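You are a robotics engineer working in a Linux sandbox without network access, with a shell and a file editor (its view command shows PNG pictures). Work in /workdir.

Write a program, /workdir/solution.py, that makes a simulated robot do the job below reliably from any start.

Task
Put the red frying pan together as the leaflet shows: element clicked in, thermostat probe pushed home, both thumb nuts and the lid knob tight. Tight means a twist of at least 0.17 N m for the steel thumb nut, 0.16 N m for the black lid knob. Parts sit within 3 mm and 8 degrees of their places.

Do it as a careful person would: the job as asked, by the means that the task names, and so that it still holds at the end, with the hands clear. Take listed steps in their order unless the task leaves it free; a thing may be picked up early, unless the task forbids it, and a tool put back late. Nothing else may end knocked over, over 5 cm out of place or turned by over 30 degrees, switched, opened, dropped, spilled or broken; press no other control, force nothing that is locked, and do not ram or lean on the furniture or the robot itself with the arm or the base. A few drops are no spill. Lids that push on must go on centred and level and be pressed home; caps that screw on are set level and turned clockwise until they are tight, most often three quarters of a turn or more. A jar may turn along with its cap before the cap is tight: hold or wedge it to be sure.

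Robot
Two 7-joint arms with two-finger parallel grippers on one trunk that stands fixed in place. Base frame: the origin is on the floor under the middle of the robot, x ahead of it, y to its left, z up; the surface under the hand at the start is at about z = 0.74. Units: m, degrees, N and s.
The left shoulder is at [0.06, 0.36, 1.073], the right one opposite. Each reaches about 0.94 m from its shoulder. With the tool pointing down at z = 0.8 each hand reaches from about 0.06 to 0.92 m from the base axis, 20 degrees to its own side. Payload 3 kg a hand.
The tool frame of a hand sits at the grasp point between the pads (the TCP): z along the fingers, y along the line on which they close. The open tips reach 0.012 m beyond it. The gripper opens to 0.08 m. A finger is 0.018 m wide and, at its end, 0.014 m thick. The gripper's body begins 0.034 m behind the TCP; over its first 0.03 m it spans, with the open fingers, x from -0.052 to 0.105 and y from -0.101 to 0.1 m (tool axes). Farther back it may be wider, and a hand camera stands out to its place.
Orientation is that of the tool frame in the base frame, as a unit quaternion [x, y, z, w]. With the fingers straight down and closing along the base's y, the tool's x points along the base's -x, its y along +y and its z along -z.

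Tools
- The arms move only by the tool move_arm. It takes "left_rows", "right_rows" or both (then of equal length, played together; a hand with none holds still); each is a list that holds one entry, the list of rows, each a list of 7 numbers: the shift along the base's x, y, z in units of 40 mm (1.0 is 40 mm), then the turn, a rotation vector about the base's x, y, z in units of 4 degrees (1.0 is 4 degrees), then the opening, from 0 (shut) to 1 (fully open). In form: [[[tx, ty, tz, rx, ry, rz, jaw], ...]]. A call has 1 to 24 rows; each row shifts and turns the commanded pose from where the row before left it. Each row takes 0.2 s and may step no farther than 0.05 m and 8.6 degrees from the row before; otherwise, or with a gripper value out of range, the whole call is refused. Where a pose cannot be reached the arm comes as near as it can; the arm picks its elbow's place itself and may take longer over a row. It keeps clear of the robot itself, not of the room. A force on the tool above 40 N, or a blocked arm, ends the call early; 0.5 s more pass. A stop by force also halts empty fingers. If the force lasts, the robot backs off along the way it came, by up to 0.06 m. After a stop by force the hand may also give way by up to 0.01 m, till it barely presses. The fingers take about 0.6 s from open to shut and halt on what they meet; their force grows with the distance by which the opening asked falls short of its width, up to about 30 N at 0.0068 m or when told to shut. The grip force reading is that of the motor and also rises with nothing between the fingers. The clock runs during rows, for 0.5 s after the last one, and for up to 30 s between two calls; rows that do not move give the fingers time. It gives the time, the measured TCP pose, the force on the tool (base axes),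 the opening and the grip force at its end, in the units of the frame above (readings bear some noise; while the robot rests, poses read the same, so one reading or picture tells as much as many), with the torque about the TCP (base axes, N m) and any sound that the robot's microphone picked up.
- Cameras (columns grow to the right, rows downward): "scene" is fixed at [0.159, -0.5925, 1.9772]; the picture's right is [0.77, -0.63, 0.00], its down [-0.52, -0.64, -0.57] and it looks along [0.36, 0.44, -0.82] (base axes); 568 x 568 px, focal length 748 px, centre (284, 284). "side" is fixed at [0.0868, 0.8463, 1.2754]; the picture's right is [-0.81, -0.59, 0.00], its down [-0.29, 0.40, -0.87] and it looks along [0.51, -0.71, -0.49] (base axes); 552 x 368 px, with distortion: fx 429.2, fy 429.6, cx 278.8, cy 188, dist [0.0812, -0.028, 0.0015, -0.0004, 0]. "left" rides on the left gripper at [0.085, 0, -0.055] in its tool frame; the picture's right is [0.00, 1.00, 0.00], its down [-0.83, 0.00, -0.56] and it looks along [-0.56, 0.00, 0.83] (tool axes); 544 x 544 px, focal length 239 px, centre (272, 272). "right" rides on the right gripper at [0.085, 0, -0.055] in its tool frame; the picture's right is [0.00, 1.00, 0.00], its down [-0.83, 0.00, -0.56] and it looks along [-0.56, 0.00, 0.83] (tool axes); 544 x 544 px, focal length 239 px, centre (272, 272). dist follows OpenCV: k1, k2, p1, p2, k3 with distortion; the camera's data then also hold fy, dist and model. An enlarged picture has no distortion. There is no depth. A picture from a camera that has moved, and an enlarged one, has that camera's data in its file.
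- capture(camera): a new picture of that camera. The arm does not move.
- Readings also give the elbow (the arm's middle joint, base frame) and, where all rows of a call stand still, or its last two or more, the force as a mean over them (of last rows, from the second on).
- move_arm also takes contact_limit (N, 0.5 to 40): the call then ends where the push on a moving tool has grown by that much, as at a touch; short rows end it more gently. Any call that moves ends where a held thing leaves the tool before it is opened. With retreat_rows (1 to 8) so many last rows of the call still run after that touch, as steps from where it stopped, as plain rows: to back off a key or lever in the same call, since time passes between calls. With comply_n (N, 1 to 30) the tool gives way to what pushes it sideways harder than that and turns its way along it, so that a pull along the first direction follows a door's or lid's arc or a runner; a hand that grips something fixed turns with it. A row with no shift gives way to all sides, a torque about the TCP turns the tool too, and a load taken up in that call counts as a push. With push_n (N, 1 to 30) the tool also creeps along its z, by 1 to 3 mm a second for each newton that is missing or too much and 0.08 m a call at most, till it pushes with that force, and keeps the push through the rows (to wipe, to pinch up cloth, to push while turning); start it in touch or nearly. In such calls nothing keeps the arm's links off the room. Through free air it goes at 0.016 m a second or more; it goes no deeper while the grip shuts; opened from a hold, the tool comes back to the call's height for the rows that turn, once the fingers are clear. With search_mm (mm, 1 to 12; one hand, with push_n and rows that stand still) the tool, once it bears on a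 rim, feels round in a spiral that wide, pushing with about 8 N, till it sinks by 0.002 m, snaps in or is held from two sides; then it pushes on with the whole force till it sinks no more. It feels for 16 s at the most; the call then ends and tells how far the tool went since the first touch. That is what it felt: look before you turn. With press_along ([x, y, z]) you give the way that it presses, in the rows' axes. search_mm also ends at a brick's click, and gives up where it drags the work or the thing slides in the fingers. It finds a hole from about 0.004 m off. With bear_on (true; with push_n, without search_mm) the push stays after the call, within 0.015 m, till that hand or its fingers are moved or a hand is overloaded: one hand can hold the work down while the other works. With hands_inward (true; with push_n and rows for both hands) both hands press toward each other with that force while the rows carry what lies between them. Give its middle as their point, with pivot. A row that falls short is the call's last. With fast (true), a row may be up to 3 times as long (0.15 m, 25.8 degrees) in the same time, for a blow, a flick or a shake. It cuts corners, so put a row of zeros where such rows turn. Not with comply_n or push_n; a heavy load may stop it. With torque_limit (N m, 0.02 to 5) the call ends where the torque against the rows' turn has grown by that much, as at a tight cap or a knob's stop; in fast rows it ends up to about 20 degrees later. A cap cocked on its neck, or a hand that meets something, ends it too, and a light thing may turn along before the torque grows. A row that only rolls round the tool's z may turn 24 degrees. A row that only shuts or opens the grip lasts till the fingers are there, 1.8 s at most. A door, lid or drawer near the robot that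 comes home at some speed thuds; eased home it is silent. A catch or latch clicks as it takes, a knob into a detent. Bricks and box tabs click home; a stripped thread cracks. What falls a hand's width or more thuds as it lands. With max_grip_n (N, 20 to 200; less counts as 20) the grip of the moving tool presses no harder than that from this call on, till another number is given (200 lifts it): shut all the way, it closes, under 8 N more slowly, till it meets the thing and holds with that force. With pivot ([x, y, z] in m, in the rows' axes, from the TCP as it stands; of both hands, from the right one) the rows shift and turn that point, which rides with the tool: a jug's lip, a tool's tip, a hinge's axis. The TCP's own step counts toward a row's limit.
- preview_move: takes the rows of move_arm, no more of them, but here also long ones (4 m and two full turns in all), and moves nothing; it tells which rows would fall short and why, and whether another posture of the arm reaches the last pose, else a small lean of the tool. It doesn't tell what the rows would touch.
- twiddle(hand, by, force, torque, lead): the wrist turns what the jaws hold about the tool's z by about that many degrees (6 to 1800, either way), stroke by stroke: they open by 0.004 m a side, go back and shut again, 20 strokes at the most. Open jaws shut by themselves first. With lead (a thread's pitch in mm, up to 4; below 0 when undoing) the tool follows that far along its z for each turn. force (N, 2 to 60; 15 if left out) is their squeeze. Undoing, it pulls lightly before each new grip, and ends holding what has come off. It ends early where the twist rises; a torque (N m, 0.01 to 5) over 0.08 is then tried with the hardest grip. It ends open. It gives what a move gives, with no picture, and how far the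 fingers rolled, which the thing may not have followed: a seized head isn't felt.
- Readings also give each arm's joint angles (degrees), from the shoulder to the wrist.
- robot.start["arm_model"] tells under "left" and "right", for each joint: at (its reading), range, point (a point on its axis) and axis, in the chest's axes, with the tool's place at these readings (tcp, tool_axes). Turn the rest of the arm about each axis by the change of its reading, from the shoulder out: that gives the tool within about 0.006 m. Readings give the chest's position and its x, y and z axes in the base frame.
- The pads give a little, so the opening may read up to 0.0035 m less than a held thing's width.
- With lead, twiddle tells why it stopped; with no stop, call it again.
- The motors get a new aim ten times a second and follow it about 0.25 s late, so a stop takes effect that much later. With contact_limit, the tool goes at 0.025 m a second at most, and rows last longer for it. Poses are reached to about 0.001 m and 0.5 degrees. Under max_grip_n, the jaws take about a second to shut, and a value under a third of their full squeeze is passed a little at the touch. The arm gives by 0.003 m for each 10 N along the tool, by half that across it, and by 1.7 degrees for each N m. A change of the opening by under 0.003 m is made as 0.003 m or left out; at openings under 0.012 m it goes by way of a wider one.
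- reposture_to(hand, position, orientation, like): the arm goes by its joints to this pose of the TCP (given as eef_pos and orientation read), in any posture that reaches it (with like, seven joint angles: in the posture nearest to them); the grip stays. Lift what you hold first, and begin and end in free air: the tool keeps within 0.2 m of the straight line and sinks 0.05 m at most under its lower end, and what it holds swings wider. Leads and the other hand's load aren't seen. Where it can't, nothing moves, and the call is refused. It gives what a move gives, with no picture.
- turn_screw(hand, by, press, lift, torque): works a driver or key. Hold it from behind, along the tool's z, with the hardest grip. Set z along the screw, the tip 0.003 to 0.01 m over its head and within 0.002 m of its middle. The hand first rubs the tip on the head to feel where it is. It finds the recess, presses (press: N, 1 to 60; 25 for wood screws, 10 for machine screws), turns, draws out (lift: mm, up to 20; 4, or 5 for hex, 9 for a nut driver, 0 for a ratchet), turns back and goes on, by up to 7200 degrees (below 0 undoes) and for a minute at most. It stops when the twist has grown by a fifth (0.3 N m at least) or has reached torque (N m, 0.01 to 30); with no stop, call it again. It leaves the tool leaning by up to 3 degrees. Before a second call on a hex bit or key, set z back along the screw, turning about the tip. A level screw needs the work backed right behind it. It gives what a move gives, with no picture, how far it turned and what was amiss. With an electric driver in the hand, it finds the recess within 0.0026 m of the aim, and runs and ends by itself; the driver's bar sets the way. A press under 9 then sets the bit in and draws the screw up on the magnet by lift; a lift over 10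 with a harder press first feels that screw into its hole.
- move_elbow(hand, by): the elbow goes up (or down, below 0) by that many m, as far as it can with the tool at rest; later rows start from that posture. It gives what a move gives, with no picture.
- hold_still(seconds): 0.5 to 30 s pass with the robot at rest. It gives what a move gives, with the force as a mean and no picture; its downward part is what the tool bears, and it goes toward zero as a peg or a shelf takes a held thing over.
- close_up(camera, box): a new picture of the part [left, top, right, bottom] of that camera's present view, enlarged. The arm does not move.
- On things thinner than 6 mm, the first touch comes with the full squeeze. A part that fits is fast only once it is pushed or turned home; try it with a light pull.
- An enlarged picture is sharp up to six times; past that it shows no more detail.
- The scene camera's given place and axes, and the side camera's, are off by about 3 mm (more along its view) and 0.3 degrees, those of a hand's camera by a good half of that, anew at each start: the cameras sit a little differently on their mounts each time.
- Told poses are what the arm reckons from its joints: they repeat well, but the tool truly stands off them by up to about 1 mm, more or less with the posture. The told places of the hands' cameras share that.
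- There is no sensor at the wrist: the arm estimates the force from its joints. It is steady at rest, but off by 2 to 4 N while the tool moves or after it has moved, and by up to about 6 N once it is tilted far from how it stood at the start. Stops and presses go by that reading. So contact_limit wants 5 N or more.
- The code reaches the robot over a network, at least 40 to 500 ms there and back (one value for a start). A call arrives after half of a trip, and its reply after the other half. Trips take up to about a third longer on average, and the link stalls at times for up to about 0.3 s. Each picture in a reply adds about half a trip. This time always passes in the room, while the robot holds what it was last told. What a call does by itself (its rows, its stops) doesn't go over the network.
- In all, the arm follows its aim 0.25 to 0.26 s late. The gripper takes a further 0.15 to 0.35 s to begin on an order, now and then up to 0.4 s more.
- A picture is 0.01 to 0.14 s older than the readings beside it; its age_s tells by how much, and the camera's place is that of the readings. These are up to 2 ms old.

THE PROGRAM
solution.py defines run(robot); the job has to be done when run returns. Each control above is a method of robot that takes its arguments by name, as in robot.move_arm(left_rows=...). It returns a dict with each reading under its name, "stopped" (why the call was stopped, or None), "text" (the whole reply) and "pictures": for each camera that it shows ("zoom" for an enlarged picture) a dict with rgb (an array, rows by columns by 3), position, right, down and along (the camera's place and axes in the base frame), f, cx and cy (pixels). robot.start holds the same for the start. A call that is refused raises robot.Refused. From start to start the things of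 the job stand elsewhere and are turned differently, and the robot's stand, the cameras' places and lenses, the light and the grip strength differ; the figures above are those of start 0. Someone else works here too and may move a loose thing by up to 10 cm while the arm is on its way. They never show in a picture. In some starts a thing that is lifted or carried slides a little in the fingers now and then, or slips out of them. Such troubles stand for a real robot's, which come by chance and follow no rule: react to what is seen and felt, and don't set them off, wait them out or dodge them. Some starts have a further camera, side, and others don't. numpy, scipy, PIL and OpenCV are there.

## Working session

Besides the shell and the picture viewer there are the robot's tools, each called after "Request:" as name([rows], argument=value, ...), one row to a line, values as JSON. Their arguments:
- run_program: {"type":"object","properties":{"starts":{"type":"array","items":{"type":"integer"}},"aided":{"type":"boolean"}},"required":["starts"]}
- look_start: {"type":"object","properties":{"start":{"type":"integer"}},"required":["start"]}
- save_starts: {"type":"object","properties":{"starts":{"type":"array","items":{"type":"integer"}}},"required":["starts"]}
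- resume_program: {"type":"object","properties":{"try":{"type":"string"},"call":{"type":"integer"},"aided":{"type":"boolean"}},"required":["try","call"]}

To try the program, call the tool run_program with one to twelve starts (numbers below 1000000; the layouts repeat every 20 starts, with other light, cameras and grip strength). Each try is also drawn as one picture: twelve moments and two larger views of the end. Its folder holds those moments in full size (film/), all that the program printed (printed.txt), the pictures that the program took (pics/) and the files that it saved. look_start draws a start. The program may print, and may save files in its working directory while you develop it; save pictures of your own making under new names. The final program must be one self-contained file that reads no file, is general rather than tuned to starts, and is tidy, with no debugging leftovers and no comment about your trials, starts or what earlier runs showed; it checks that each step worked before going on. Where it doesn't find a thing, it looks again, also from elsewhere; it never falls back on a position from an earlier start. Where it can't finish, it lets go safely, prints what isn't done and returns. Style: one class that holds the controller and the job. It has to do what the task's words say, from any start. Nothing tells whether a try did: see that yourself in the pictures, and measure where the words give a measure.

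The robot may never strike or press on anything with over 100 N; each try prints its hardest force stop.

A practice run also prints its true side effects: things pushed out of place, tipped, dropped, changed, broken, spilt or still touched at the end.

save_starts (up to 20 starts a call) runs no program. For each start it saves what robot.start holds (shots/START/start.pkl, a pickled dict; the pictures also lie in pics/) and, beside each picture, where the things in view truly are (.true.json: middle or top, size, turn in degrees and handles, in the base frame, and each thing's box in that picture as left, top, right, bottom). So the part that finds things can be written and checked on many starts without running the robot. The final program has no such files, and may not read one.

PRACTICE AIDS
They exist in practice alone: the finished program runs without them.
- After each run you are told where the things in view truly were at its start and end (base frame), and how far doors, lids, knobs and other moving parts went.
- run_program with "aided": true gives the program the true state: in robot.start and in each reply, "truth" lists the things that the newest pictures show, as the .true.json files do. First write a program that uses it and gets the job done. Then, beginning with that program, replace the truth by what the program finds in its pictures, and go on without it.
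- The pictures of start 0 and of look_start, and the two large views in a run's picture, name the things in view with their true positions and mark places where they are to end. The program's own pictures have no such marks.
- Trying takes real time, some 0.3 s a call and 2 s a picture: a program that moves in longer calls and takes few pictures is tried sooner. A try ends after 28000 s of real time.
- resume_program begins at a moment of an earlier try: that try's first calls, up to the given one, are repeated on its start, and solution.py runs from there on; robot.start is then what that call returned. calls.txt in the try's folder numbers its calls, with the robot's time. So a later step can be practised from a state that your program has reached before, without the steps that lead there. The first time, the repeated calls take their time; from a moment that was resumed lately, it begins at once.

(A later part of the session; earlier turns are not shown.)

View /workdir/start0/pics/000_scene.png

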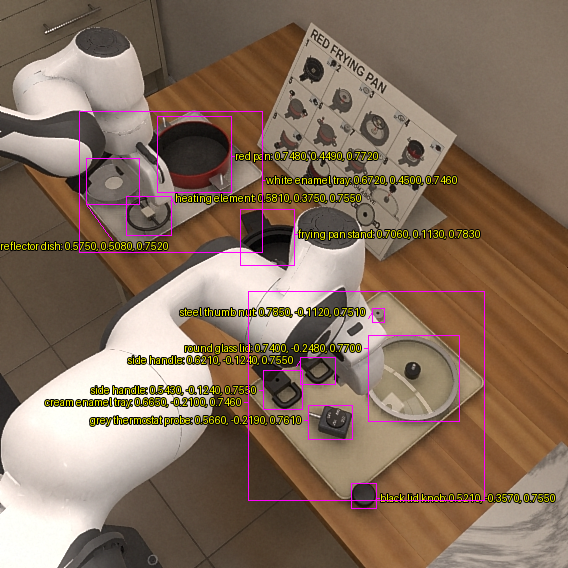

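View /workdir/pics/lay_a.png

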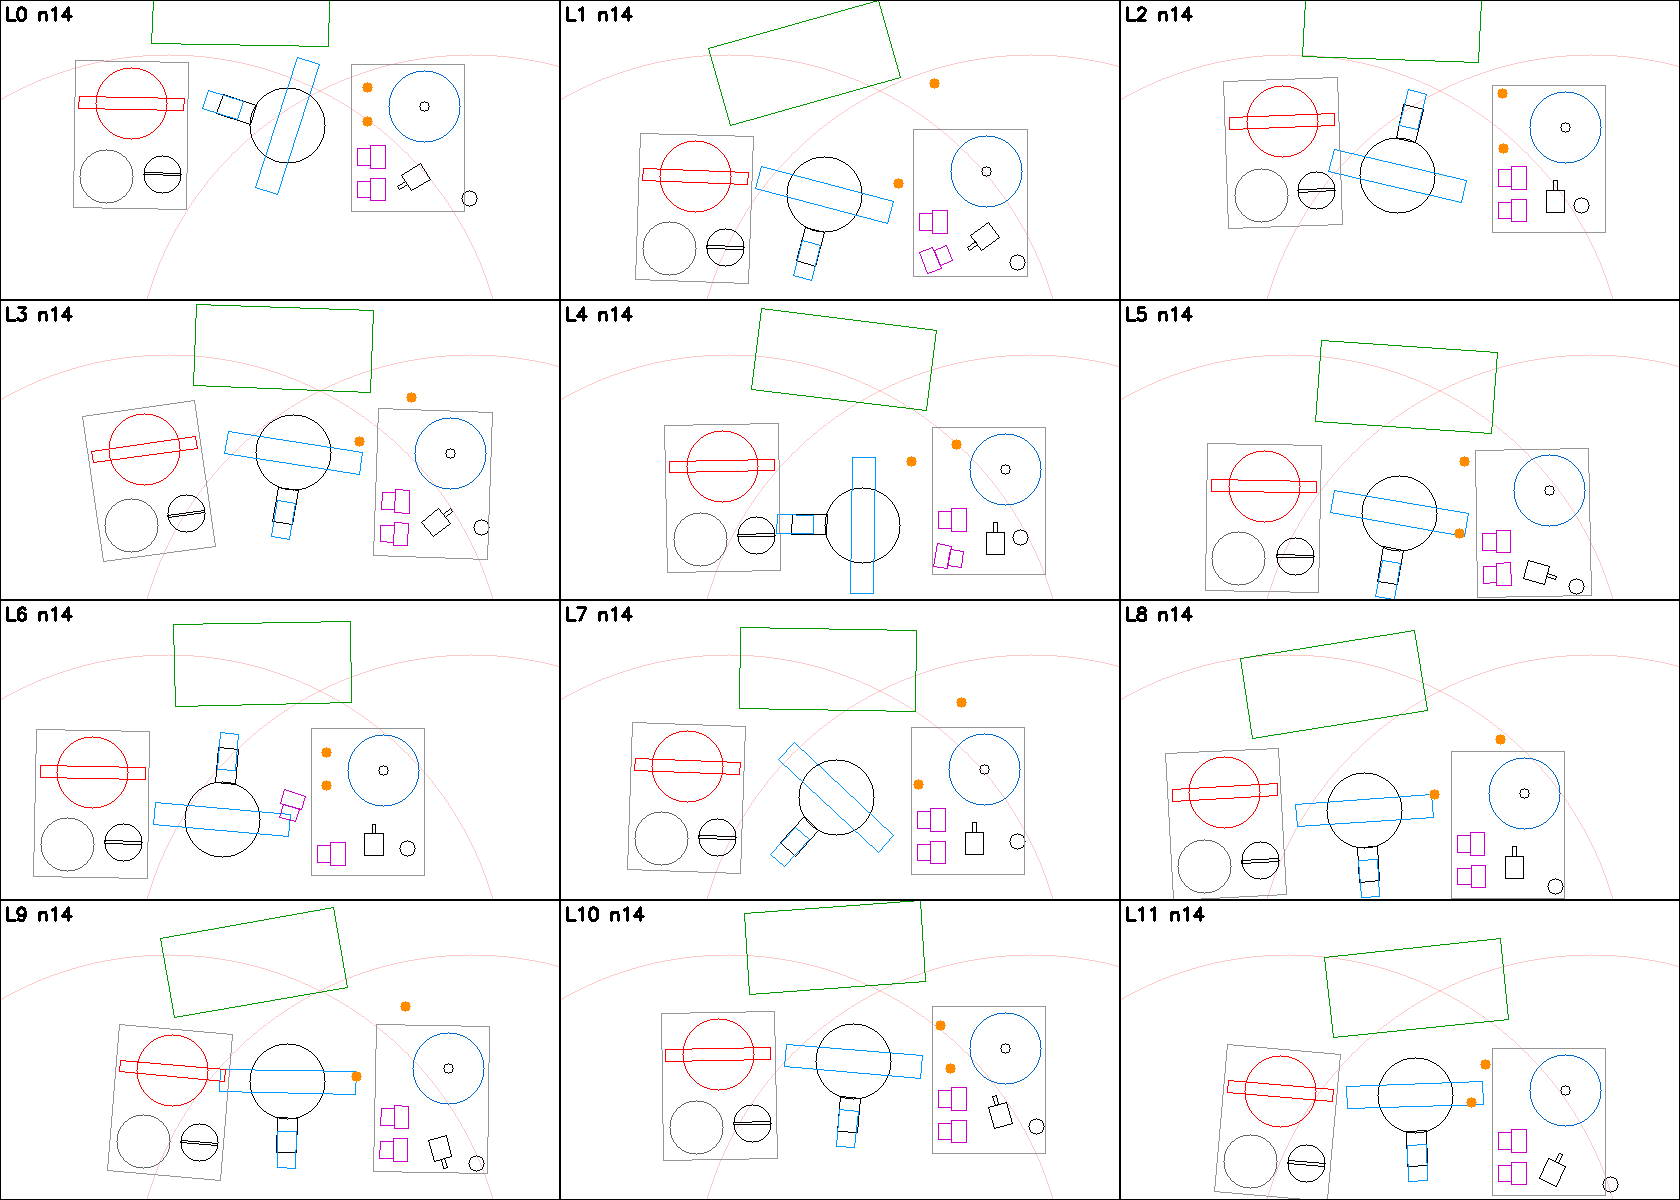

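View /workdir/pics/lay_b.png

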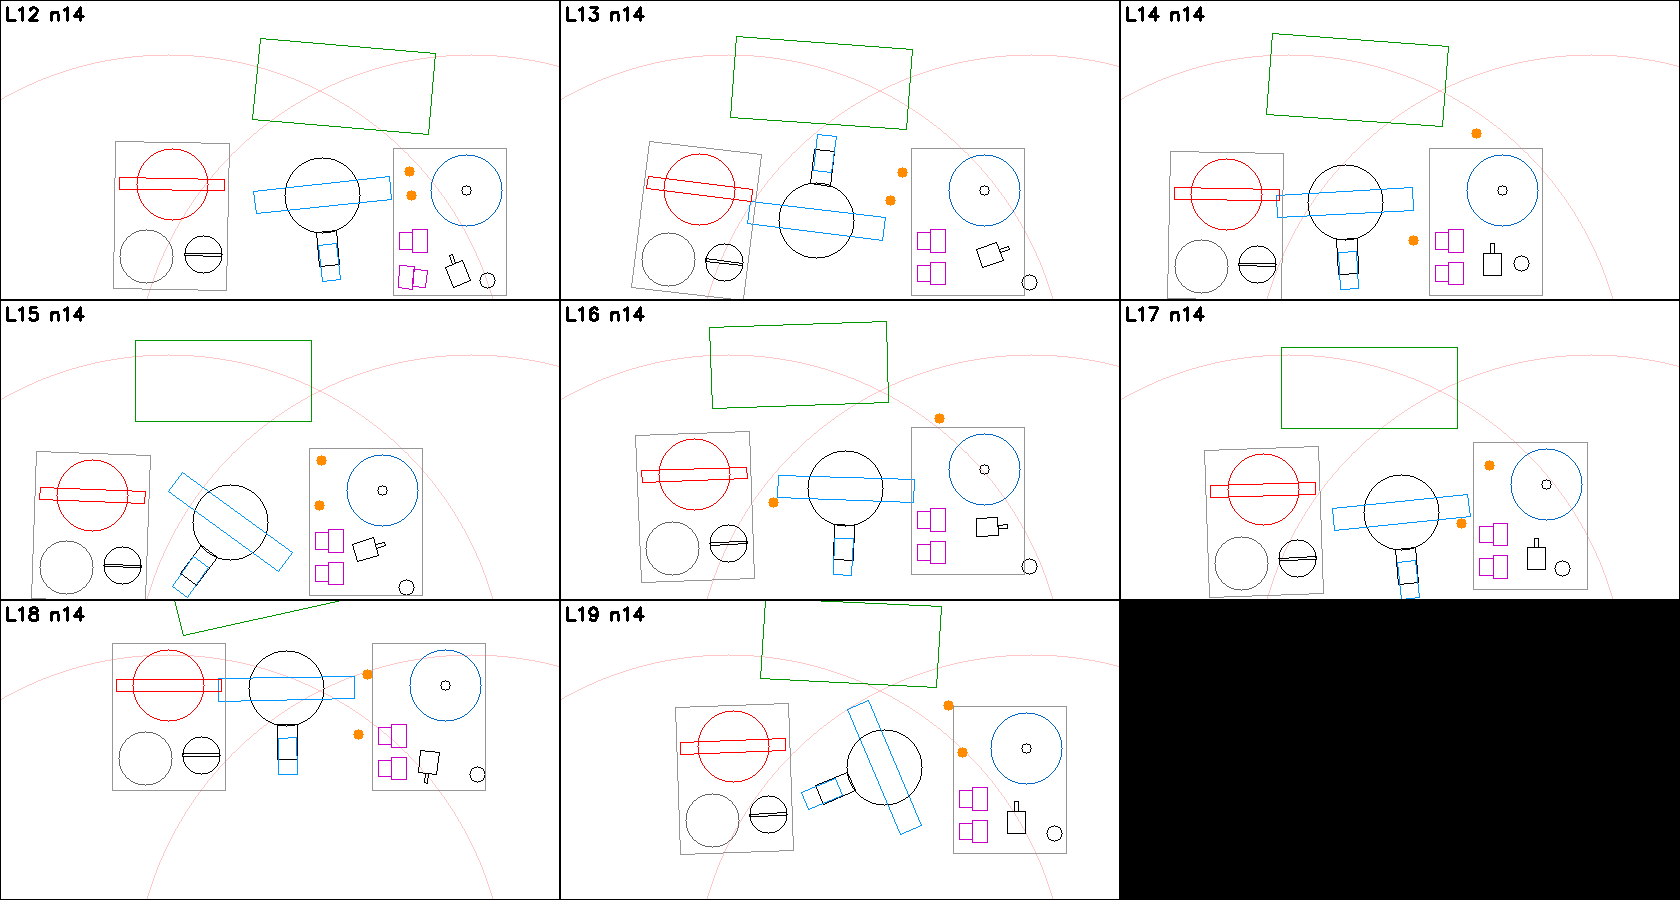

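```bash
cd /workdir; for r in 017 018 019 020; do echo "=== $r"; cut -c1-260 runs/${r}_start9/printed.txt | head -60; done; ls runs/020_start9
```

```text
=== 017
  grabbed 37.8 35.1 [ 0.1 -2.   0.3]
  T red pan [0.562, 0.075, 0.826] -91.0 0 [0.798, 0.854]
  T round glass lid [0.562, 0.075, 0.863] -104.0 0 [0.837, 0.889]
  T black lid knob [0.562, 0.075, 0.892] 98.0 0 [0.877, 0.907]
  > move_arm {'push_n': 15} [561.8  75.6 902.3] yaw -1.0 tilt 0.7 F [-2.8 -4.5 15.8] T [0.06, 0.14, 0.12] w 37.8 g 34.9  {}
  > move_arm {'push_n': 15, 'torque_limit': 0.3} [561.8  75.7 902.3] yaw -12.2 tilt 1.0 F [-1.3 -1.2  1.7] T [0.07, 0.06, 0.13] w 37.8 g 35.2 STOP:w 7 (right hand): the torque grew by the amount asked; the commanded pose is  {}
  > move_arm {'contact_limit': 30} [561.8  75.7 902.3] yaw -12.2 tilt 0.9 F [-0.8 -0.8  0.5] T [0.1, 0.08, 0.14] w 37.8 g 35.3  {}
  T red pan [0.562, 0.075, 0.826] -91.0 0 [0.798, 0.854]
  T round glass lid [0.562, 0.076, 0.863] -104.0 0 [0.837, 0.889]
  T black lid knob [0.562, 0.076, 0.892] 87.0 0 [0.877, 0.907]
  > move_arm {'push_n': 15, 'torque_limit': 0.05} [561.7  75.7 902.3] yaw -12.6 tilt 0.9 F [-1.9 -1.2  0.2] T [0.18, -0.15, 0.13] w 37.8 g 34.8 STOP:w 2 (right hand): the torque grew by the amount asked; the commanded pose is  {}
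  > move_arm {'contact_limit': 30} [561.7  75.7 902.3] yaw -12.6 tilt 0.9 F [-1.9 -1.4 -0.2] T [0.16, -0.11, 0.14] w 37.8 g 34.7  {}
  T red pan [0.562, 0.075, 0.826] -91.0 0 [0.798, 0.854]
  T round glass lid [0.562, 0.076, 0.863] -104.0 0 [0.837, 0.889]
  T black lid knob [0.562, 0.076, 0.892] 86.0 0 [0.877, 0.907]
  > move_arm {'contact_limit': 30} [561.7  75.7 902.3] yaw -12.6 tilt 0.9 F [-1.6 -1.  -0.3] T [0.19, -0.1, 0.14] w 55.9 g 0.2  {}
  T red pan [0.562, 0.075, 0.826] -91.0 0 [0.798, 0.854]
  T round glass lid [0.562, 0.076, 0.863] -104.0 0 [0.837, 0.889]
  T black lid knob [0.562, 0.076, 0.892] 86.0 0 [0.877, 0.907]
  grabbed 37.8 35.5 [-1.8 -1.3 -0.2]
  > move_arm {'push_n': 20} [561.8  75.8 902.2] yaw -12.6 tilt 1.0 F [-8.9 -7.8 21.7] T [-0.02, 0.05, 0.16] w 37.8 g 35.1  {}
  > move_arm {'push_n': 20} [562.2  76.2 902.3] yaw -13.4 tilt 1.2 F [-7.1 -6.1 19.7] T [-0.05, 0.14, 0.43] w 37.8 g 35.0  {}
  > move_arm {'contact_limit': 30} [562.2  76.2 902.3] yaw -13.4 tilt 1.2 F [-7.2 -6.3 19.6] T [-0.03, 0.09, 0.43] w 37.8 g 35.0  {}
  T red pan [0.562, 0.075, 0.826] -91.0 0 [0.798, 0.854]
  T round glass lid [0.563, 0.076, 0.863] -104.0 0 [0.837, 0.889]
  T black lid knob [0.563, 0.076, 0.892] 86.0 0 [0.877, 0.907]
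  > move_arm {'push_n': 20} [562.2  76.2 902.3] yaw -14.7 tilt 1.2 F [-5.6 -4.1 19.2] T [-0.22, -0.01, 0.47] w 37.8 g 35.9  {}
  > move_arm {'contact_limit': 30} [562.2  76.2 902.3] yaw -14.7 tilt 1.2 F [-5.5 -4.1 19.2] T [-0.2, 0.0, 0.45] w 37.8 g 35.5  {}
  T red pan [0.562, 0.075, 0.826] -91.0 0 [0.798, 0.854]
  T round glass lid [0.563, 0.076, 0.863] -104.0 0 [0.837, 0.889]
  T black lid knob [0.563, 0.076, 0.892] 84.0 0 [0.877, 0.907]
  > move_arm {'push_n': 20} [562.2  76.2 902.3] yaw -16.1 tilt 1.1 F [-5.6 -3.8 18.8] T [-0.24, -0.12, 0.45] w 37.8 g 34.4  {}
  > move_arm {'contact_limit': 30} [562.2  76.2 902.3] yaw -16.2 tilt 1.1 F [-5.4 -3.7 18.7] T [-0.22, -0.11, 0.45] w 37.8 g 35.1  {}
  T red pan [0.562, 0.075, 0.826] -91.0 0 [0.798, 0.854]
  T round glass lid [0.563, 0.076, 0.863] -104.0 0 [0.837, 0.889]
  T black lid knob [0.563, 0.076, 0.892] 83.0 0 [0.877, 0.907]
  > move_arm {'push_n': 20} [562.3  76.3 902.3] yaw -17.7 tilt 1.1 F [-5.7 -5.2 20.5] T [0.07, -0.18, 0.56] w 37.8 g 35.2  {}
  > move_arm {'contact_limit': 30} [562.3  76.3 902.3] yaw -17.7 tilt 1.1 F [-6.  -5.5 20.8] T [0.07, -0.15, 0.55] w 37.8 g 34.6  {}
  T red pan [0.562, 0.076, 0.826] -91.0 0 [0.798, 0.854]
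  T round glass lid [0.563, 0.076, 0.863] -105.0 0 [0.837, 0.889]
  T black lid knob [0.563, 0.076, 0.892] 82.0 0 [0.877, 0.907]
  > move_arm {'push_n': 20} [562.2  76.4 902.2] yaw -19.0 tilt 1.2 F [-4.4 -5.1 19.2] T [0.02, 0.0, 0.48] w 38.0 g 35.8  {}
  > move_arm {'contact_limit': 30} [562.2  76.4 902.2] yaw -19.0 tilt 1.2 F [-4.6 -5.2 19.4] T [-0.02, -0.02, 0.44] w 38.0 g 35.6  {}
  T red pan [0.562, 0.076, 0.826] -91.0 0 [0.798, 0.854]
  T round glass lid [0.563, 0.076, 0.863] -107.0 0 [0.837, 0.889]
  T black lid knob [0.563, 0.076, 0.892] 80.0 0 [0.877, 0.907]
  > move_arm {'push_n': 20} [562.2  76.5 902.2] yaw -20.6 tilt 1.3 F [-4.9 -6.1 21.2] T [0.02, 0.1, 0.54] w 38.0 g 36.1  {}
  > move_arm {'contact_limit': 30} [562.2  76.5 902.2] yaw -20.7 tilt 1.2 F [-4.9 -6.1 21.3] T [0.0, 0.09, 0.56] w 38.0 g 35.8  {}
  T red pan [0.562, 0.076, 0.826] -91.0 0 [0.798, 0.854]
  T round glass lid [0.563, 0.076, 0.863] -108.0 0 [0.837, 0.889]
  T black lid knob [0.563, 0.076, 0.892] 79.0 0 [0.877, 0.907]
  > move_arm {'push_n': 20} [562.2  76.5 902.2] yaw -21.8 tilt 1.0 F [-4.9 -6.1 19.3] T [0.06, -0.03, 0.56] w 38.0 g 35.6  {}
  > move_arm {'contact_limit': 30} [562.2  76.5 902.2] yaw -21.9 tilt 1.0 F [-4.9 -5.9 19.3] T [0.08, -0.02, 0.48] w 38.0 g 35.8  {}
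  T red pan [0.562, 0.076, 0.826] -91.0 0 [0.798, 0.854]
  T round glass lid [0.563, 0.076, 0.863] -109.0 0 [0.837, 0.889]
  T black lid knob [0.563, 0.076, 0.892] 78.0 0 [0.877, 0.907]
  > move_arm {'push_n': 20} [562.1  76.6 902.1] yaw -23.5 tilt 1.2 F [-5.3 -6.1 21.4] T [0.07, 0.12, 0.6] w 38.0 g 35.3  {}
  > move_arm {'contact_limit': 30} [562.1  76.6 902.1] yaw -23.7 tilt 1.1 F [-5.1 -6.  21.4] T [0.09, 0.1, 0.64] w 38.0 g 35.6  {}
  T red pan [0.562, 0.076, 0.826] -91.0 0 [0.798, 0.854]
  T round glass lid [0.562, 0.076, 0.863] -111.0 0 [0.837, 0.889]
=== 018
free ccw 78:0.07 81:0.05 84:0.05
free cw 81:0.09 78:0.04 75:-0.03
  > move_arm {'contact_limit': 8} [560.  -36.  857.4] yaw 75.0 tilt 0.2 F [ 0.  -0.5  0.2] T [0.08, 0.1, 0.13] w 39.5 g 0.1  {}
  grabbed 24.1 34.7 [-0.6 -1.   0.4]
  T steel thumb nut [0.56, -0.037, 0.849] 160.0 0 [0.842, 0.856]
  T steel thumb nut [0.575, -0.086, 0.747] 45.0 0 [0.74, 0.754]
0.12333333333333334
undo 78:0.09 81:0.25 84:0.04 87:-0.03 90:-0.07 93:-0.05 96:-0.01 99:0.05 102:0.10 105:0.06 108:0.08
  T red pan [0.562, 0.075, 0.826] -91.0 0 [0.798, 0.854]
  T steel thumb nut [0.56, -0.037, 0.849] -179.0 0 [0.842, 0.856]
  T steel thumb nut [0.575, -0.086, 0.747] 45.0 0 [0.74, 0.754]
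do 105:0.05 102:0.09 99:0.08 96:0.04 93:0.03 90:0.07 87:0.14 84:0.10 81:0.27 78:0.15 75:0.10
  T red pan [0.562, 0.075, 0.826] -91.0 0 [0.798, 0.854]
  T steel thumb nut [0.56, -0.037, 0.849] 159.0 0 [0.842, 0.856]
  T steel thumb nut [0.575, -0.086, 0.747] 45.0 0 [0.74, 0.754]
undo push 78:0.08 81:0.13 83:-0.24 86:-0.20 89:-0.38 92:-0.41 95:-0.37 98:-0.35 101:-0.24 104:-0.18 107:-0.13
  T red pan [0.562, 0.075, 0.826] -90.0 0 [0.798, 0.855]
  T steel thumb nut [0.562, -0.037, 0.849] -179.0 0 [0.842, 0.856]
  T steel thumb nut [0.575, -0.086, 0.747] 45.0 0 [0.74, 0.754]
do push 105:0.38 102:0.44 99:0.28 96:0.45 93:0.56 91:0.50 88:0.46 85:0.41 82:0.52 79:0.65 75:0.46 73:0.59 70:0.70 67:0.42
  T red pan [0.563, 0.075, 0.826] -91.0 0 [0.798, 0.854]
  T steel thumb nut [0.561, -0.037, 0.849] 155.0 0 [0.842, 0.856]
  T steel thumb nut [0.575, -0.086, 0.747] 45.0 0 [0.74, 0.754]
=== 019
[ 300.2  519.5 1120.6] yaw -0.1 tilt 0.1
120 45 {'every row is in reach': '', 'truth': [{'name': 'frying pan stand', 'centre': [0.524, 0.076, 0.783], 'size': [0.188, 0.263, 0.085], 'yaw': -91.0, 'tilt': 0, 'foot_top_z': [0.74, 0.825]}, {'name': 'red pan', 'centre': [0.562, 0.075, 0.826], 'size': [0.2
120 60 {'every row is in reach': '', 'truth': [{'name': 'frying pan stand', 'centre': [0.524, 0.076, 0.783], 'size': [0.188, 0.263, 0.085], 'yaw': -91.0, 'tilt': 0, 'foot_top_z': [0.74, 0.825]}, {'name': 'red pan', 'centre': [0.562, 0.075, 0.826], 'size': [0.2
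140 45 {'every row is in reach': '', 'truth': [{'name': 'frying pan stand', 'centre': [0.524, 0.076, 0.783], 'size': [0.188, 0.263, 0.085], 'yaw': -91.0, 'tilt': 0, 'foot_top_z': [0.74, 0.825]}, {'name': 'red pan', 'centre': [0.562, 0.075, 0.826], 'size': [0.2
140 60 {'left hand would fall short': 'row 2, 3 (row 2: joint 2, 4 at its end (1 is at the shoulder); short by 0.193 m and 35.0 degrees; another posture of the arm reaches the last pose)', 'truth': [{'name': 'frying pan stand', 'centre': [0.524, 0.076, 0.783],
160 45 {'every row is in reach': '', 'truth': [{'name': 'frying pan stand', 'centre': [0.524, 0.076, 0.783], 'size': [0.188, 0.263, 0.085], 'yaw': -91.0, 'tilt': 0, 'foot_top_z': [0.74, 0.825]}, {'name': 'red pan', 'centre': [0.562, 0.075, 0.826], 'size': [0.2
160 60 {'left hand would fall short': 'row 1, 2, 3, 4 (row 1: joint 2, 4 at its end (1 is at the shoulder); short by 0.032 m and 5.0 degrees; another posture of the arm reaches the last pose)', 'truth': [{'name': 'frying pan stand', 'centre': [0.524, 0.076, 0.
180 45 {'left hand would fall short': 'row 2, 3 (row 2: the arm would meet the other arm; short by 0.048 m and 5.0 degrees; another posture of the arm reaches the last pose)', 'truth': [{'name': 'frying pan stand', 'centre': [0.524, 0.076, 0.783], 'size': [0.1
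180 60 {'left hand would fall short': 'row 1, 2, 3, 4 (row 1: joint 2, 4 at its end (1 is at the shoulder); short by 0.035 m and 4.0 degrees; another posture of the arm reaches the last pose)', 'truth': [{'name': 'frying pan stand', 'centre': [0.524, 0.076, 0.
200 45 {'left hand would fall short': 'row 2, 3, 4 (row 2: the arm would meet the other arm; short by 0.179 m and 16.0 degrees; another posture of the arm reaches the last pose)', 'truth': [{'name': 'frying pan stand', 'centre': [0.524, 0.076, 0.783], 'size': 
200 60 {'every row is in reach': '', 'truth': [{'name': 'frying pan stand', 'centre': [0.524, 0.076, 0.783], 'size': [0.188, 0.263, 0.085], 'yaw': -91.0, 'tilt': 0, 'foot_top_z': [0.74, 0.825]}, {'name': 'red pan', 'centre': [0.562, 0.075, 0.826], 'size': [0.2
220 45 {'left hand would fall short': 'row 2, 3, 4 (row 2: the arm would meet the other arm; short by 0.249 m and 26.0 degrees; another posture of the arm reaches the last pose)', 'truth': [{'name': 'frying pan stand', 'centre': [0.524, 0.076, 0.783], 'size': 
220 60 {'left hand would fall short': 'row 2, 3, 4 (row 2: the arm would meet the other arm; short by 0.245 m and 30.0 degrees; another posture of the arm reaches the last pose)', 'truth': [{'name': 'frying pan stand', 'centre': [0.524, 0.076, 0.783], 'size': 
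left hand would fall short: row 2, 3, 4 (row 2: the arm would meet the other arm; short by 0.245 m and 30.0 degrees; another posture of the arm reaches the last pose)
  > move_arm {} [ 376.6  340.5 1038.7] yaw -20.8 tilt 31.0 F [-2.   0.2  0.4] T [0.1, -0.1, 0.26] w 0.0 g 27.9  {'left hand out of reach, approached as far as the arm can': 'row 6 (row 6: joint 2, 4 at its end (1 is at the shoulder); short by 0.009 m and 2.0 d
[-60.2, -98.4, 54.1, 173.5, 85.0, 93.3, -71.4] [-0.0413, 0.049, 1.0749]
  > move_arm {} [ 381.8  332.9 1034.3] yaw -21.7 tilt 32.0 F [-0.7  0.5  0.1] T [0.08, 0.02, 0.04] w 0.0 g 28.3  {'left hand out of reach, approached as far as the arm can': 'row 1 (row 1: joint 2, 4 at its end (1 is at the shoulder); short by 0.01 m and 1.0 d
[-59.0, -98.7, 56.2, 173.8, 88.1, 92.8, -71.3] [-0.0451, 0.051, 1.0701] [496.5 130.5 873.8] yaw -40.0 tilt 60.0
  > move_arm {'contact_limit': 6} [ 388.1  324.5 1028.4] yaw -22.2 tilt 32.9 F [-0.9  1.2 -1.1] T [-0.1, -0.05, 0.15] w 0.0 g 28.6  {'left hand out of reach, approached as far as the arm can': 'row 5 (row 5: joint 2, 4 at its end (1 is at the shoulder); short 
  > move_arm {'contact_limit': 6} [ 397.3  313.1 1016.9] yaw -23.4 tilt 34.0 F [ 0.8 -0.3 -1. ] T [0.11, 0.06, 0.28] w 0.0 g 27.8  {'left hand out of reach, approached as far as the arm can': 'row 7 (row 7: joint 4 at its end (1 is at the shoulder); short by 0
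  > move_arm {'contact_limit': 6} [426.3 262.2 973.3] yaw -28.5 tilt 40.9 F [-2.4  0.7 -0.1] T [0.01, -0.05, 0.3] w 0.0 g 27.7  {}
  > move_arm {'contact_limit': 6} [454.9 212.  930.1] yaw -32.7 tilt 47.5 F [ 0.3  1.  -0.6] T [0.02, 0.22, 0.31] w 0.0 g 28.1  {}
  > move_arm {'contact_limit': 6} [457.6 207.7 926.5] yaw -33.2 tilt 48.0 F [-0.4  0.1  0.7] T [-0.02, 0.21, 0.37] w 0.0 g 28.1  {}
  > move_arm {'push_n': 15, 'press_along': [0, 0, -1], 'bear_on': True} [457.4 207.5 903.5] yaw -33.4 tilt 48.2 F [-0.6  0.6  0. ] T [-0.01, -0.01, 0.25] w 0.0 g 27.7  {}
  T red pan [0.562, 0.075, 0.826] -91.0 0 [0.798, 0.854]
  T round glass lid [0.562, 0.075, 0.863] -104.0 0 [0.837, 0.889]
  T black lid knob [0.562, 0.075, 0.892] 98.0 0 [0.877, 0.907]
  > twiddle {'hand': 'right', 'by': -200, 'lead': np.float64(-1.0)} [561.3  75.  902.7] yaw -161.0 tilt 0.2 F [-1.3 -0.6 -0.5] T [0.1, -0.04, 0.1] w 58.4 g 0.1  {'fingers rolled': -200.0, 'strokes': 2}
  T red pan [0.562, 0.075, 0.826] -91.0 0 [0.798, 0.854]
  T round glass lid [0.561, 0.075, 0.863] 95.0 0 [0.837, 0.889]
  T black lid knob [0.561, 0.075, 0.892] -62.0 0 [0.877, 0.907]
[-1.0, -0.5, -1.2] [0.4577, 0.2075, 0.8885]
  > twiddle {'hand': 'right', 'by': 720, 'lead': np.float64(1.0), 'torque': 0.25} [561.3  75.6 901.2] yaw 18.4 tilt 1.1 F [-0.8 -0.1  0.6] T [0.11, 0.02, 0.08] w 58.8 g 0.0  {'fingers rolled': 720.0, 'strokes': 5}
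  T red pan [0.562, 0.075, 0.826] -91.0 0 [0.798, 0.854]
  T round glass lid [0.561, 0.075, 0.863] 103.0 0 [0.837, 0.889]
  T black lid knob [0.561, 0.075, 0.892] -58.0 0 [0.877, 0.907]
[-0.5, -0.8, -1.0] [0.4577, 0.2075, 0.8885]
=== 020
  > move_arm {} [411.4 335.7 900. ] yaw -60.1 tilt 0.3 F [-1.5 -0.1  0.1] T [0.03, -0.12, -0.01] w 0.0 g 27.7  {}
[22.4, -15.1, -20.9, 164.4, -10.5, 30.0, -48.9] [0.064, 0.3901, 1.3982]
  > move_arm {} [521.2 148.4 875.2] yaw -60.1 tilt 44.6 F [-0.6  0.1 -0.7] T [-0.04, 0.13, 0.08] w 0.0 g 28.1  {}
[57.6, 12.8, -34.8, 141.5, 110.7, 32.8, -136.9] [0.1731, 0.27, 1.3661]
[520.2 148.2 874.8] yaw -60.0 tilt 45.0
  > move_arm {'contact_limit': 6} [520.2 148.4 862.1] yaw -60.2 tilt 45.1 F [-1.4  1.6  0.5] T [-0.01, 0.04, 0.14] w 0.0 g 28.4 STOP:w 6 (left hand): the force on the tool changed by as much as was asked; the c {}
  > move_arm {'push_n': 15, 'press_along': [0, 0, -1], 'bear_on': True} [521.  147.4 862.2] yaw -60.3 tilt 45.4 F [-1.9  1.8  0.1] T [-0.1, -0.08, 0.16] w 0.0 g 0.1 STOP:w 4 (left hand): the force on the tool passed its limit at 77 N (the readings {'stops so f
  T red pan [0.563, 0.075, 0.826] -91.0 0 [0.798, 0.854]
  T round glass lid [0.563, 0.075, 0.863] -104.0 0 [0.837, 0.889]
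  T black lid knob [0.563, 0.075, 0.892] 98.0 0 [0.877, 0.907]
  > twiddle {'hand': 'right', 'by': -200, 'lead': -1.0} [563.6  76.  906.7] yaw -179.5 tilt 0.5 F [-0.4 -0.4  0.1] T [0.13, 0.09, 0.04] w 80.0 g 0.0  {'stops so far': '1, the hardest at 77 N', 'fingers rolled': -200.0, 'strokes': 5}
  T red pan [0.564, 0.075, 0.826] -89.0 0 [0.798, 0.854]
  T round glass lid [0.564, 0.075, 0.863] 15.0 0 [0.837, 0.889]
  T black lid knob [0.564, 0.075, 0.893] -24.0 0 [0.878, 0.908]
[-2.3, 0.3, 0.0] [0.5206, 0.1479, 0.8624]
  > twiddle {'hand': 'right', 'by': 720, 'lead': 1.0, 'torque': 0.25} [563.7  74.5 906.5] yaw -146.5 tilt 1.4 F [ 0.2 -0.4 -0.5] T [0.22, 0.08, 0.06] w 79.6 g 0.1 STOP:the wrist rose to the torque asked for {'stops so far': '1, the hardest at 77 N', 'fingers r
  T red pan [0.564, 0.075, 0.826] -90.0 0 [0.798, 0.854]
  T round glass lid [0.564, 0.075, 0.863] 170.0 0 [0.837, 0.889]
  T black lid knob [0.564, 0.075, 0.892] 12.0 0 [0.877, 0.907]
[-0.2, 1.2, -2.2] [0.5206, 0.1479, 0.8623]
calls.txt
film
film.png
pics
printed.txt
solution.py
```

```bash
cd /workdir; for r in 022 023 024 025 026; do echo "=== $r"; grep -v '^  > move_arm' runs/${r}_start9/printed.txt | cut -c1-220 | head -34; done
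```

```text
=== 022
VARIANT 80 16
0 [489.2 138.1 874.8] [1.3 0.  1. ] [1.3 0.  1. ] [1.3 0.  1. ] [1.3 0.  1.1]
1 [489.2 138.2 873.9] [1.6 1.7 0.6] [1.6 1.7 0.6] [1.6 1.7 0.6] [1.6 1.8 0.7]
2 [489.3 138.2 872.8] [1.4 1.  1.6] [1.4 1.  1.5] [1.4 1.  1.5] [1.4 1.  1.5]
3 [489.6 138.1 871.8] [1.3 0.5 1.2] [1.3 0.4 1.2] [1.2 0.4 1.2] [1.2 0.5 1.2]
4 [489.6 138.1 871.9] [1.6 0.9 0.8] [1.6 0.9 0.8] [1.6 0.9 0.8] [1.6 0.8 0.8]
5 [489.6 138.1 871.9] [1.5 0.8 0.8] [1.5 0.8 0.8] [1.6 0.9 0.8] [1.6 0.8 0.8]
  T red pan [0.562, 0.075, 0.826] -91.0 0 [0.798, 0.854]
  T round glass lid [0.562, 0.075, 0.863] -104.0 0 [0.837, 0.889]
VARIANT 68 16
0 [506.6 125.  878.6] [-0.3  0.8  1.1] [-0.3  0.8  1.1] [-0.4  0.8  1.2] [-0.3  0.8  1.2]
1 [506.5 125.  877.5] [-0.6  1.1  0.8] [-0.6  1.1  0.8] [-0.5  1.1  0.8] [-0.6  1.1  0.8]
2 [506.6 125.  876.6] [-0.9  2.   1.3] [-0.8  2.   1.3] [-0.9  2.   1.3] [-0.9  2.   1.3]
3 [506.6 125.  876.6] [-0.8  2.   1.3] [-0.8  2.1  1.3] [-0.8  2.   1.4] [-0.9  2.   1.4]
4 [506.6 125.  875.6] [-1.5  1.3  0.9] [-1.5  1.3  0.9] [-1.5  1.3  0.8] [-1.5  1.3  0.8]
5 [506.6 125.  875.6] [-1.5  1.4  0.9] [-1.5  1.3  0.9] [-1.5  1.4  0.8] [-1.5  1.3  0.9]
  T red pan [0.562, 0.075, 0.826] -91.0 0 [0.798, 0.854]
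  T round glass lid [0.562, 0.075, 0.863] -104.0 0 [0.837, 0.889]
VARIANT 80 0
0 [505.9 127.7 876.6] [0.7 1.2 0. ] [0.7 1.2 0. ] [0.7 1.1 0. ] [0.7 1.1 0. ]
1 [505.9 127.8 875.8] [0.5 1.4 0.4] [0.6 1.4 0.4] [0.6 1.4 0.4] [0.6 1.4 0.3]
2 [505.9 127.6 874.7] [0.1 1.3 0.5] [0.1 1.3 0.4] [0.1 1.3 0.5] [0.1 1.3 0.5]
3 [506.2 127.8 873.7] [0.4 0.9 0. ] [0.4 0.9 0. ] [0.4 0.9 0. ] [0.4 0.9 0. ]
4 [506.2 127.7 873.7] [ 0.4  0.9 -0.1] [0.4 0.9 0. ] [ 0.4  0.9 -0.1] [0.4 0.9 0. ]
5 [505.8 127.8 872.6] [0.4 1.8 0.2] [0.4 1.8 0.3] [0.4 1.8 0.2] [0.4 1.8 0.3]
  T red pan [0.562, 0.075, 0.826] -91.0 0 [0.798, 0.854]
  T round glass lid [0.562, 0.075, 0.863] -104.0 0 [0.837, 0.889]
=== 023
VARIANT 80 16
[37.8, 12.4, -13.3, 138.8, 91.5, 24.7, -124.6]
0 [528.4 147.8 862.4] [ 0.5 -2.4  1.9] [ 0.5 -2.4  1.9] [ 0.6 -2.4  1.9]
1 [528.5 147.9 862.4] [ 1.2 -3.1  2.7] [ 0.1 -2.1  5. ] [-3.1 -0.4 12.8]
2 [528.5 147.5 862.4] [ 0.3 -3.1  8. ] [ 0.4 -3.   7.9] [ 0.4 -3.   8. ]
3 [528.7 147.4 862.4] [-0.1 -2.1 10.4] [ 0.5 -2.4  8.2] [-0.2 -2.  10.9]
4 [528.9 147.7 862.4] [ 2.3 -2.8 10.1] [ 1.1 -2.3 10.9] [ 0.5 -2.2 11.6]
5 [529.3 148.4 862.3] [-3.2  1.1 22.1] [ 0.  -1.3 14.7] [ 2.7 -2.3 13. ]
  T round glass lid [0.564, 0.077, 0.863] -103.0 0 [0.837, 0.889]
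15 every row is in reach
25 every row is in reach
-15 every row is in reach
-25 every row is in reach
VARIANT 68 16
[37.8, 12.8, -12.7, 137.7, 89.0, 24.8, -121.5]
0 [533.7 136.7 865.5] [1.4 1.4 3.1] [1.4 1.3 3.2] [1.5 1.3 3.2]
1 [533.7 136.8 865.5] [0.8 1.3 5.6] [0.7 1.4 5.7] [0.7 1.4 5.7]
2 [533.7 136.8 865.4] [0.3 1.4 7.9] [0.3 1.4 8. ] [0.3 1.4 8.1]
3 [533.8 136.8 865.4] [-0.3  1.4 10.4] [-0.2  1.4 10.5] [-0.2  1.4 10.5]
4 [533.8 136.8 865.4] [-1.   1.5 12.9] [-1.   1.5 13. ] [-1.   1.5 12.9]
5 [533.9 136.8 865.4] [-1.3  1.4 15.3] [-1.4  1.8 15.5] [-1.2  1.6 15.3]
  T round glass lid [0.564, 0.077, 0.863] -103.0 0 [0.837, 0.889]
15 every row is in reach
25 every row is in reach
-15 every row is in reach
-25 every row is in reach
VARIANT 80 0
[37.1, 12.2, -12.5, 139.0, 90.9, 24.2, -124.0]
0 [528.6 147.2 862.2] [-1.7  0.5  2.6] [-1.7  0.5  2.6] [-1.7  0.5  2.6]
1 [528.6 147.2 862.2] [-2.3  0.6  5.1] [-2.3  0.7  5.1] [-2.3  0.6  5.1]
2 [529.2 148.  862.2] [-1.  -0.6  7.5] [-1.  -0.5  7.5] [-1.  -0.5  7.5]
3 [529.2 148.  862.1] [-1.6 -0.2 10.2] [-1.5 -0.1 10.2] [-1.5 -0.2 10.2]
4 [529.2 148.  862.1] [-2.  -0.1 12.6] [-2.   0.  12.7] [-2.  -0.1 12.7]
5 [529.2 148.  862.1] [-2.8 -0.1 14.8] [-2.8 -0.2 14.8] [-2.8 -0.1 14.8]
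=== 024
    [(' pan', -91.0), (' lid', -104.0), (' nut', 160.0), (' nut', 45.0)] left [-3.3  1.6 12.3] None
  grabbed 38.0 35.3 [-1.8 -4.2 -0.3]
0.15 -1 stopped in row 2 (right hand): the torque grew by the amount 0.11
    [(' pan', -91.0), (' lid', -103.0), (' nut', 160.0), (' nut', 45.0)] left [-2.   2.8  1. ] None
  grabbed 38.0 35.2 [-1.2 -0.5 -0.3]
0.2 -42 None 0.05
    [(' pan', -91.0), (' lid', -142.0), (' nut', 160.0), (' nut', 45.0)] left [-1.3  2.4 -0.2] None
  grabbed 38.0 35.4 [-0.9 -0.8 -1.3]
0.25 -42 None 0.14
    [(' pan', -91.0), (' lid', 177.0), (' nut', 161.0), (' nut', 45.0)] left [-1.1  2.8 -0.2] None
  grabbed 38.0 35.4 [-0.6 -0.9 -0.5]
0.3 -42 None 0.08
    [(' pan', -91.0), (' lid', 133.0), (' nut', 160.0), (' nut', 45.0)] left [-1.6  1.6  0. ] None
  grabbed 38.0 35.0 [ 0.1  0.4 -0.2]
0.3 -42 None 0.11
    [(' pan', -91.0), (' lid', 93.0), (' nut', 161.0), (' nut', 45.0)] left [-1.7  1.7 -0.4] None
  grabbed 38.0 35.1 [-0.3 -0.3 -0.1]
0.4 -42 None -0.02
    [(' pan', -91.0), (' lid', 54.0), (' nut', 161.0), (' nut', 45.0)] left [-1.5  1.4 -0.7] None
  grabbed 38.0 34.7 [-0.8 -0.7 -0.6]
0.5 -42 None 0.14
    [(' pan', -91.0), (' lid', 14.0), (' nut', 161.0), (' nut', 45.0)] left [-0.9  1.6 -0.1] None
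  grabbed 38.0 35.7 [-0.2 -0.1 -1.7]
0.65 -42 None 0.13
    [(' pan', -91.0), (' lid', -25.0), (' nut', 161.0), (' nut', 45.0)] left [-0.8  1.8 -0.6] None
  grabbed 38.0 35.5 [-1.4 -0.6  0. ]
0.8 -42 None 0.1
    [(' pan', -91.0), (' lid', -65.0), (' nut', 160.0), (' nut', 45.0)] left [-0.3  1.9 -1.1] None
  grabbed 38.0 35.2 [-0.3  0.1 -0.7]
1.0 0 stopped in row 2 (right hand): the force on the tool passed  0.09
    [(' pan', -91.0), (' lid', -70.0), (' nut', 161.0), (' nut', 45.0)] left [-1.1  2.3  1. ] None
  grabbed 38.0 35.3 [-0.8 -0.6 -0.7]
1.3 -42 None 0.11
    [(' pan', -91.0), (' lid', -109.0), (' nut', 161.0), (' nut', 45.0)] left [-1.3  2.4 -0.5] None
=== 025
    [(' lid', -104.0), ('knob', 98.0)] left [-3.9  1.8 15.5] None
35 every row is in reach
45 every row is in reach
55 every row is in reach
-35 every row is in reach
-45 every row is in reach
-55 every row is in reach
-1 40 None 0.11 821.1
    [(' lid', -95.0), ('knob', 138.0)] left [-2.7  1.2 -0.8] None
2 -10 None 0.09 827.4
    [(' lid', -95.0), ('knob', 128.0)] left [-2.7  1.2 -0.9] None
0.25 -40 None 0.04 836.3
    [(' lid', -121.0), ('knob', 88.0)] left [-2.7  0.6 -0.7] None
0.3 -40 None -0.06 844.6
    [(' lid', -154.0), ('knob', 46.0)] left [ 5.  -0.2  6.2] None
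0.35 -40 None 0.08 853.1
    [(' lid', 171.0), ('knob', 7.0)] left [-1.6  1.   0. ] None
0.35 -40 None 0.15 861.8
    [(' lid', 134.0), ('knob', -32.0)] left [-1.8  1.6  0.1] None
0.45 -40 None 0.08 870.3
    [(' lid', 101.0), ('knob', -66.0)] left [-2.2  1.2 -1.5] None
0.6 -40 None 0.15 879.2
    [(' lid', 63.0), ('knob', -105.0)] left [-1.8  1.1 -0.9] None
0.8 -40 None 0.14 888.7
    [(' lid', 26.0), ('knob', -144.0)] left [-1.3  0.7 -1.7] None
1.1 -40 None 0.13 897.5
    [(' lid', -10.0), ('knob', 177.0)] left [-1.1  0.5 -1.3] None
    [(' lid', -10.0), (' nut', 161.0), (' nut', 45.0), ('knob', 177.0)] left [-1.3  1.9 -0.3] None
=== 026
    [(' lid', -121.0), ('knob', 81.0)] left [-0.6  2.2  0.1] None 809.7

[(-65, 'every row is in reach'), (-80, 'every row is in reach'), (-95, 'every row is in reach'), (-120, 'every row is in reach'), (-150, 'every row is in reach')]
  > twiddle {'hand': 'right', 'by': -40, 'lead': -1.0} [563.4  74.7 904. ] yaw 153.8 tilt 0.2 F [-0.6 -1.1 -0.3] T [0.15, -0.01, 0.17] w 58.6 g 0.0  {'stops so far': '2, the hardest at 155 N', 'fingers rolled': -40.0, 's
    [(' lid', -82.0), ('knob', 121.0)] left [-1.9  2.8 -1.3] None 827.4
  > twiddle {'hand': 'right', 'by': -40, 'lead': -1.0} [563.2  75.3 904.7] yaw 154.9 tilt 0.2 F [ 0.2 -1.2 -0.8] T [0.12, 0.11, 0.11] w 58.4 g 0.1  {'stops so far': '2, the hardest at 155 N', 'fingers rolled': -40.0, 'st
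    [(' lid', -42.0), ('knob', 161.0)] left [-2.5  2.5 -1.6] None 836.6
  > twiddle {'hand': 'right', 'by': 50, 'lead': 1.0, 'torque': 0.25} [562.3  75.2 904.4] yaw 65.1 tilt 0.2 F [-0.4 -0.6 -0.1] T [-0.02, 0.07, 0.05] w 58.4 g 0.1  {'stops so far': '2, the hardest at 155 N', 'fingers rolle
    [(' lid', -92.0), ('knob', 111.0)] left [-1.5  1.1 -0.2] None 846.4
  > twiddle {'hand': 'right', 'by': 50, 'lead': 1.0, 'torque': 0.25} [562.9  74.9 904.5] yaw 65.1 tilt 0.2 F [-0.5 -0.2 -0.9] T [0.12, -0.04, 0.06] w 58.6 g 0.1  {'stops so far': '2, the hardest at 155 N', 'fingers rolle
    [(' lid', -141.0), ('knob', 61.0)] left [-1.9  2.2 -0.3] None 856.3
  > twiddle {'hand': 'right', 'by': 50, 'lead': 1.0, 'torque': 0.25} [562.5  75.3 903.9] yaw 81.9 tilt 0.3 F [-1.4 -0.1 -0.5] T [0.11, -0.03, 0.13] w 58.6 g 0.1  {'stops so far': '2, the hardest at 155 N', 'fingers rolle
    [(' lid', 168.0), ('knob', 11.0)] left [-2.   2.2 -0.6] None 875.1
  > twiddle {'hand': 'right', 'by': 50, 'lead': 1.0, 'torque': 0.25} [562.2  75.3 904.2] yaw 65.0 tilt 0.1 F [-0.3 -0.1 -0.6] T [0.01, 0.03, 0.06] w 58.6 g 0.1  {'stops so far': '2, the hardest at 155 N', 'fingers rolled
    [(' lid', 119.0), ('knob', -39.0)] left [-1.1  1.6 -0.6] None 884.8
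  > twiddle {'hand': 'right', 'by': 30, 'lead': 1.0, 'torque': 0.35} [562.8  75.1 903.9] yaw 85.1 tilt 0.0 F [-0.6 -0.5 -1.3] T [0.08, 0.06, 0.08] w 58.4 g 0.1  {'stops so far': '2, the hardest at 155 N', 'fingers rolled
    [(' lid', 89.0), ('knob', -69.0)] left [-0.5  0.6 -0.4] None 894.0
  > twiddle {'hand': 'right', 'by': 30, 'lead': 1.0, 'torque': 0.5} [562.6  75.4 904. ] yaw 85.1 tilt 0.2 F [ 0.  -0.7 -0.2] T [0.06, 0.12, 0.04] w 58.6 g 0.2  {'stops so far': '2, the hardest at 155 N', 'fingers rolled'
    [(' lid', 59.0), ('knob', -99.0)] left [ 0.   1.1 -1.2] None 902.9
    [(' lid', 59.0), (' nut', 161.0), (' nut', 45.0), ('knob', -99.0)] left [ 0.   2.1 -3.4] None 908.4
```

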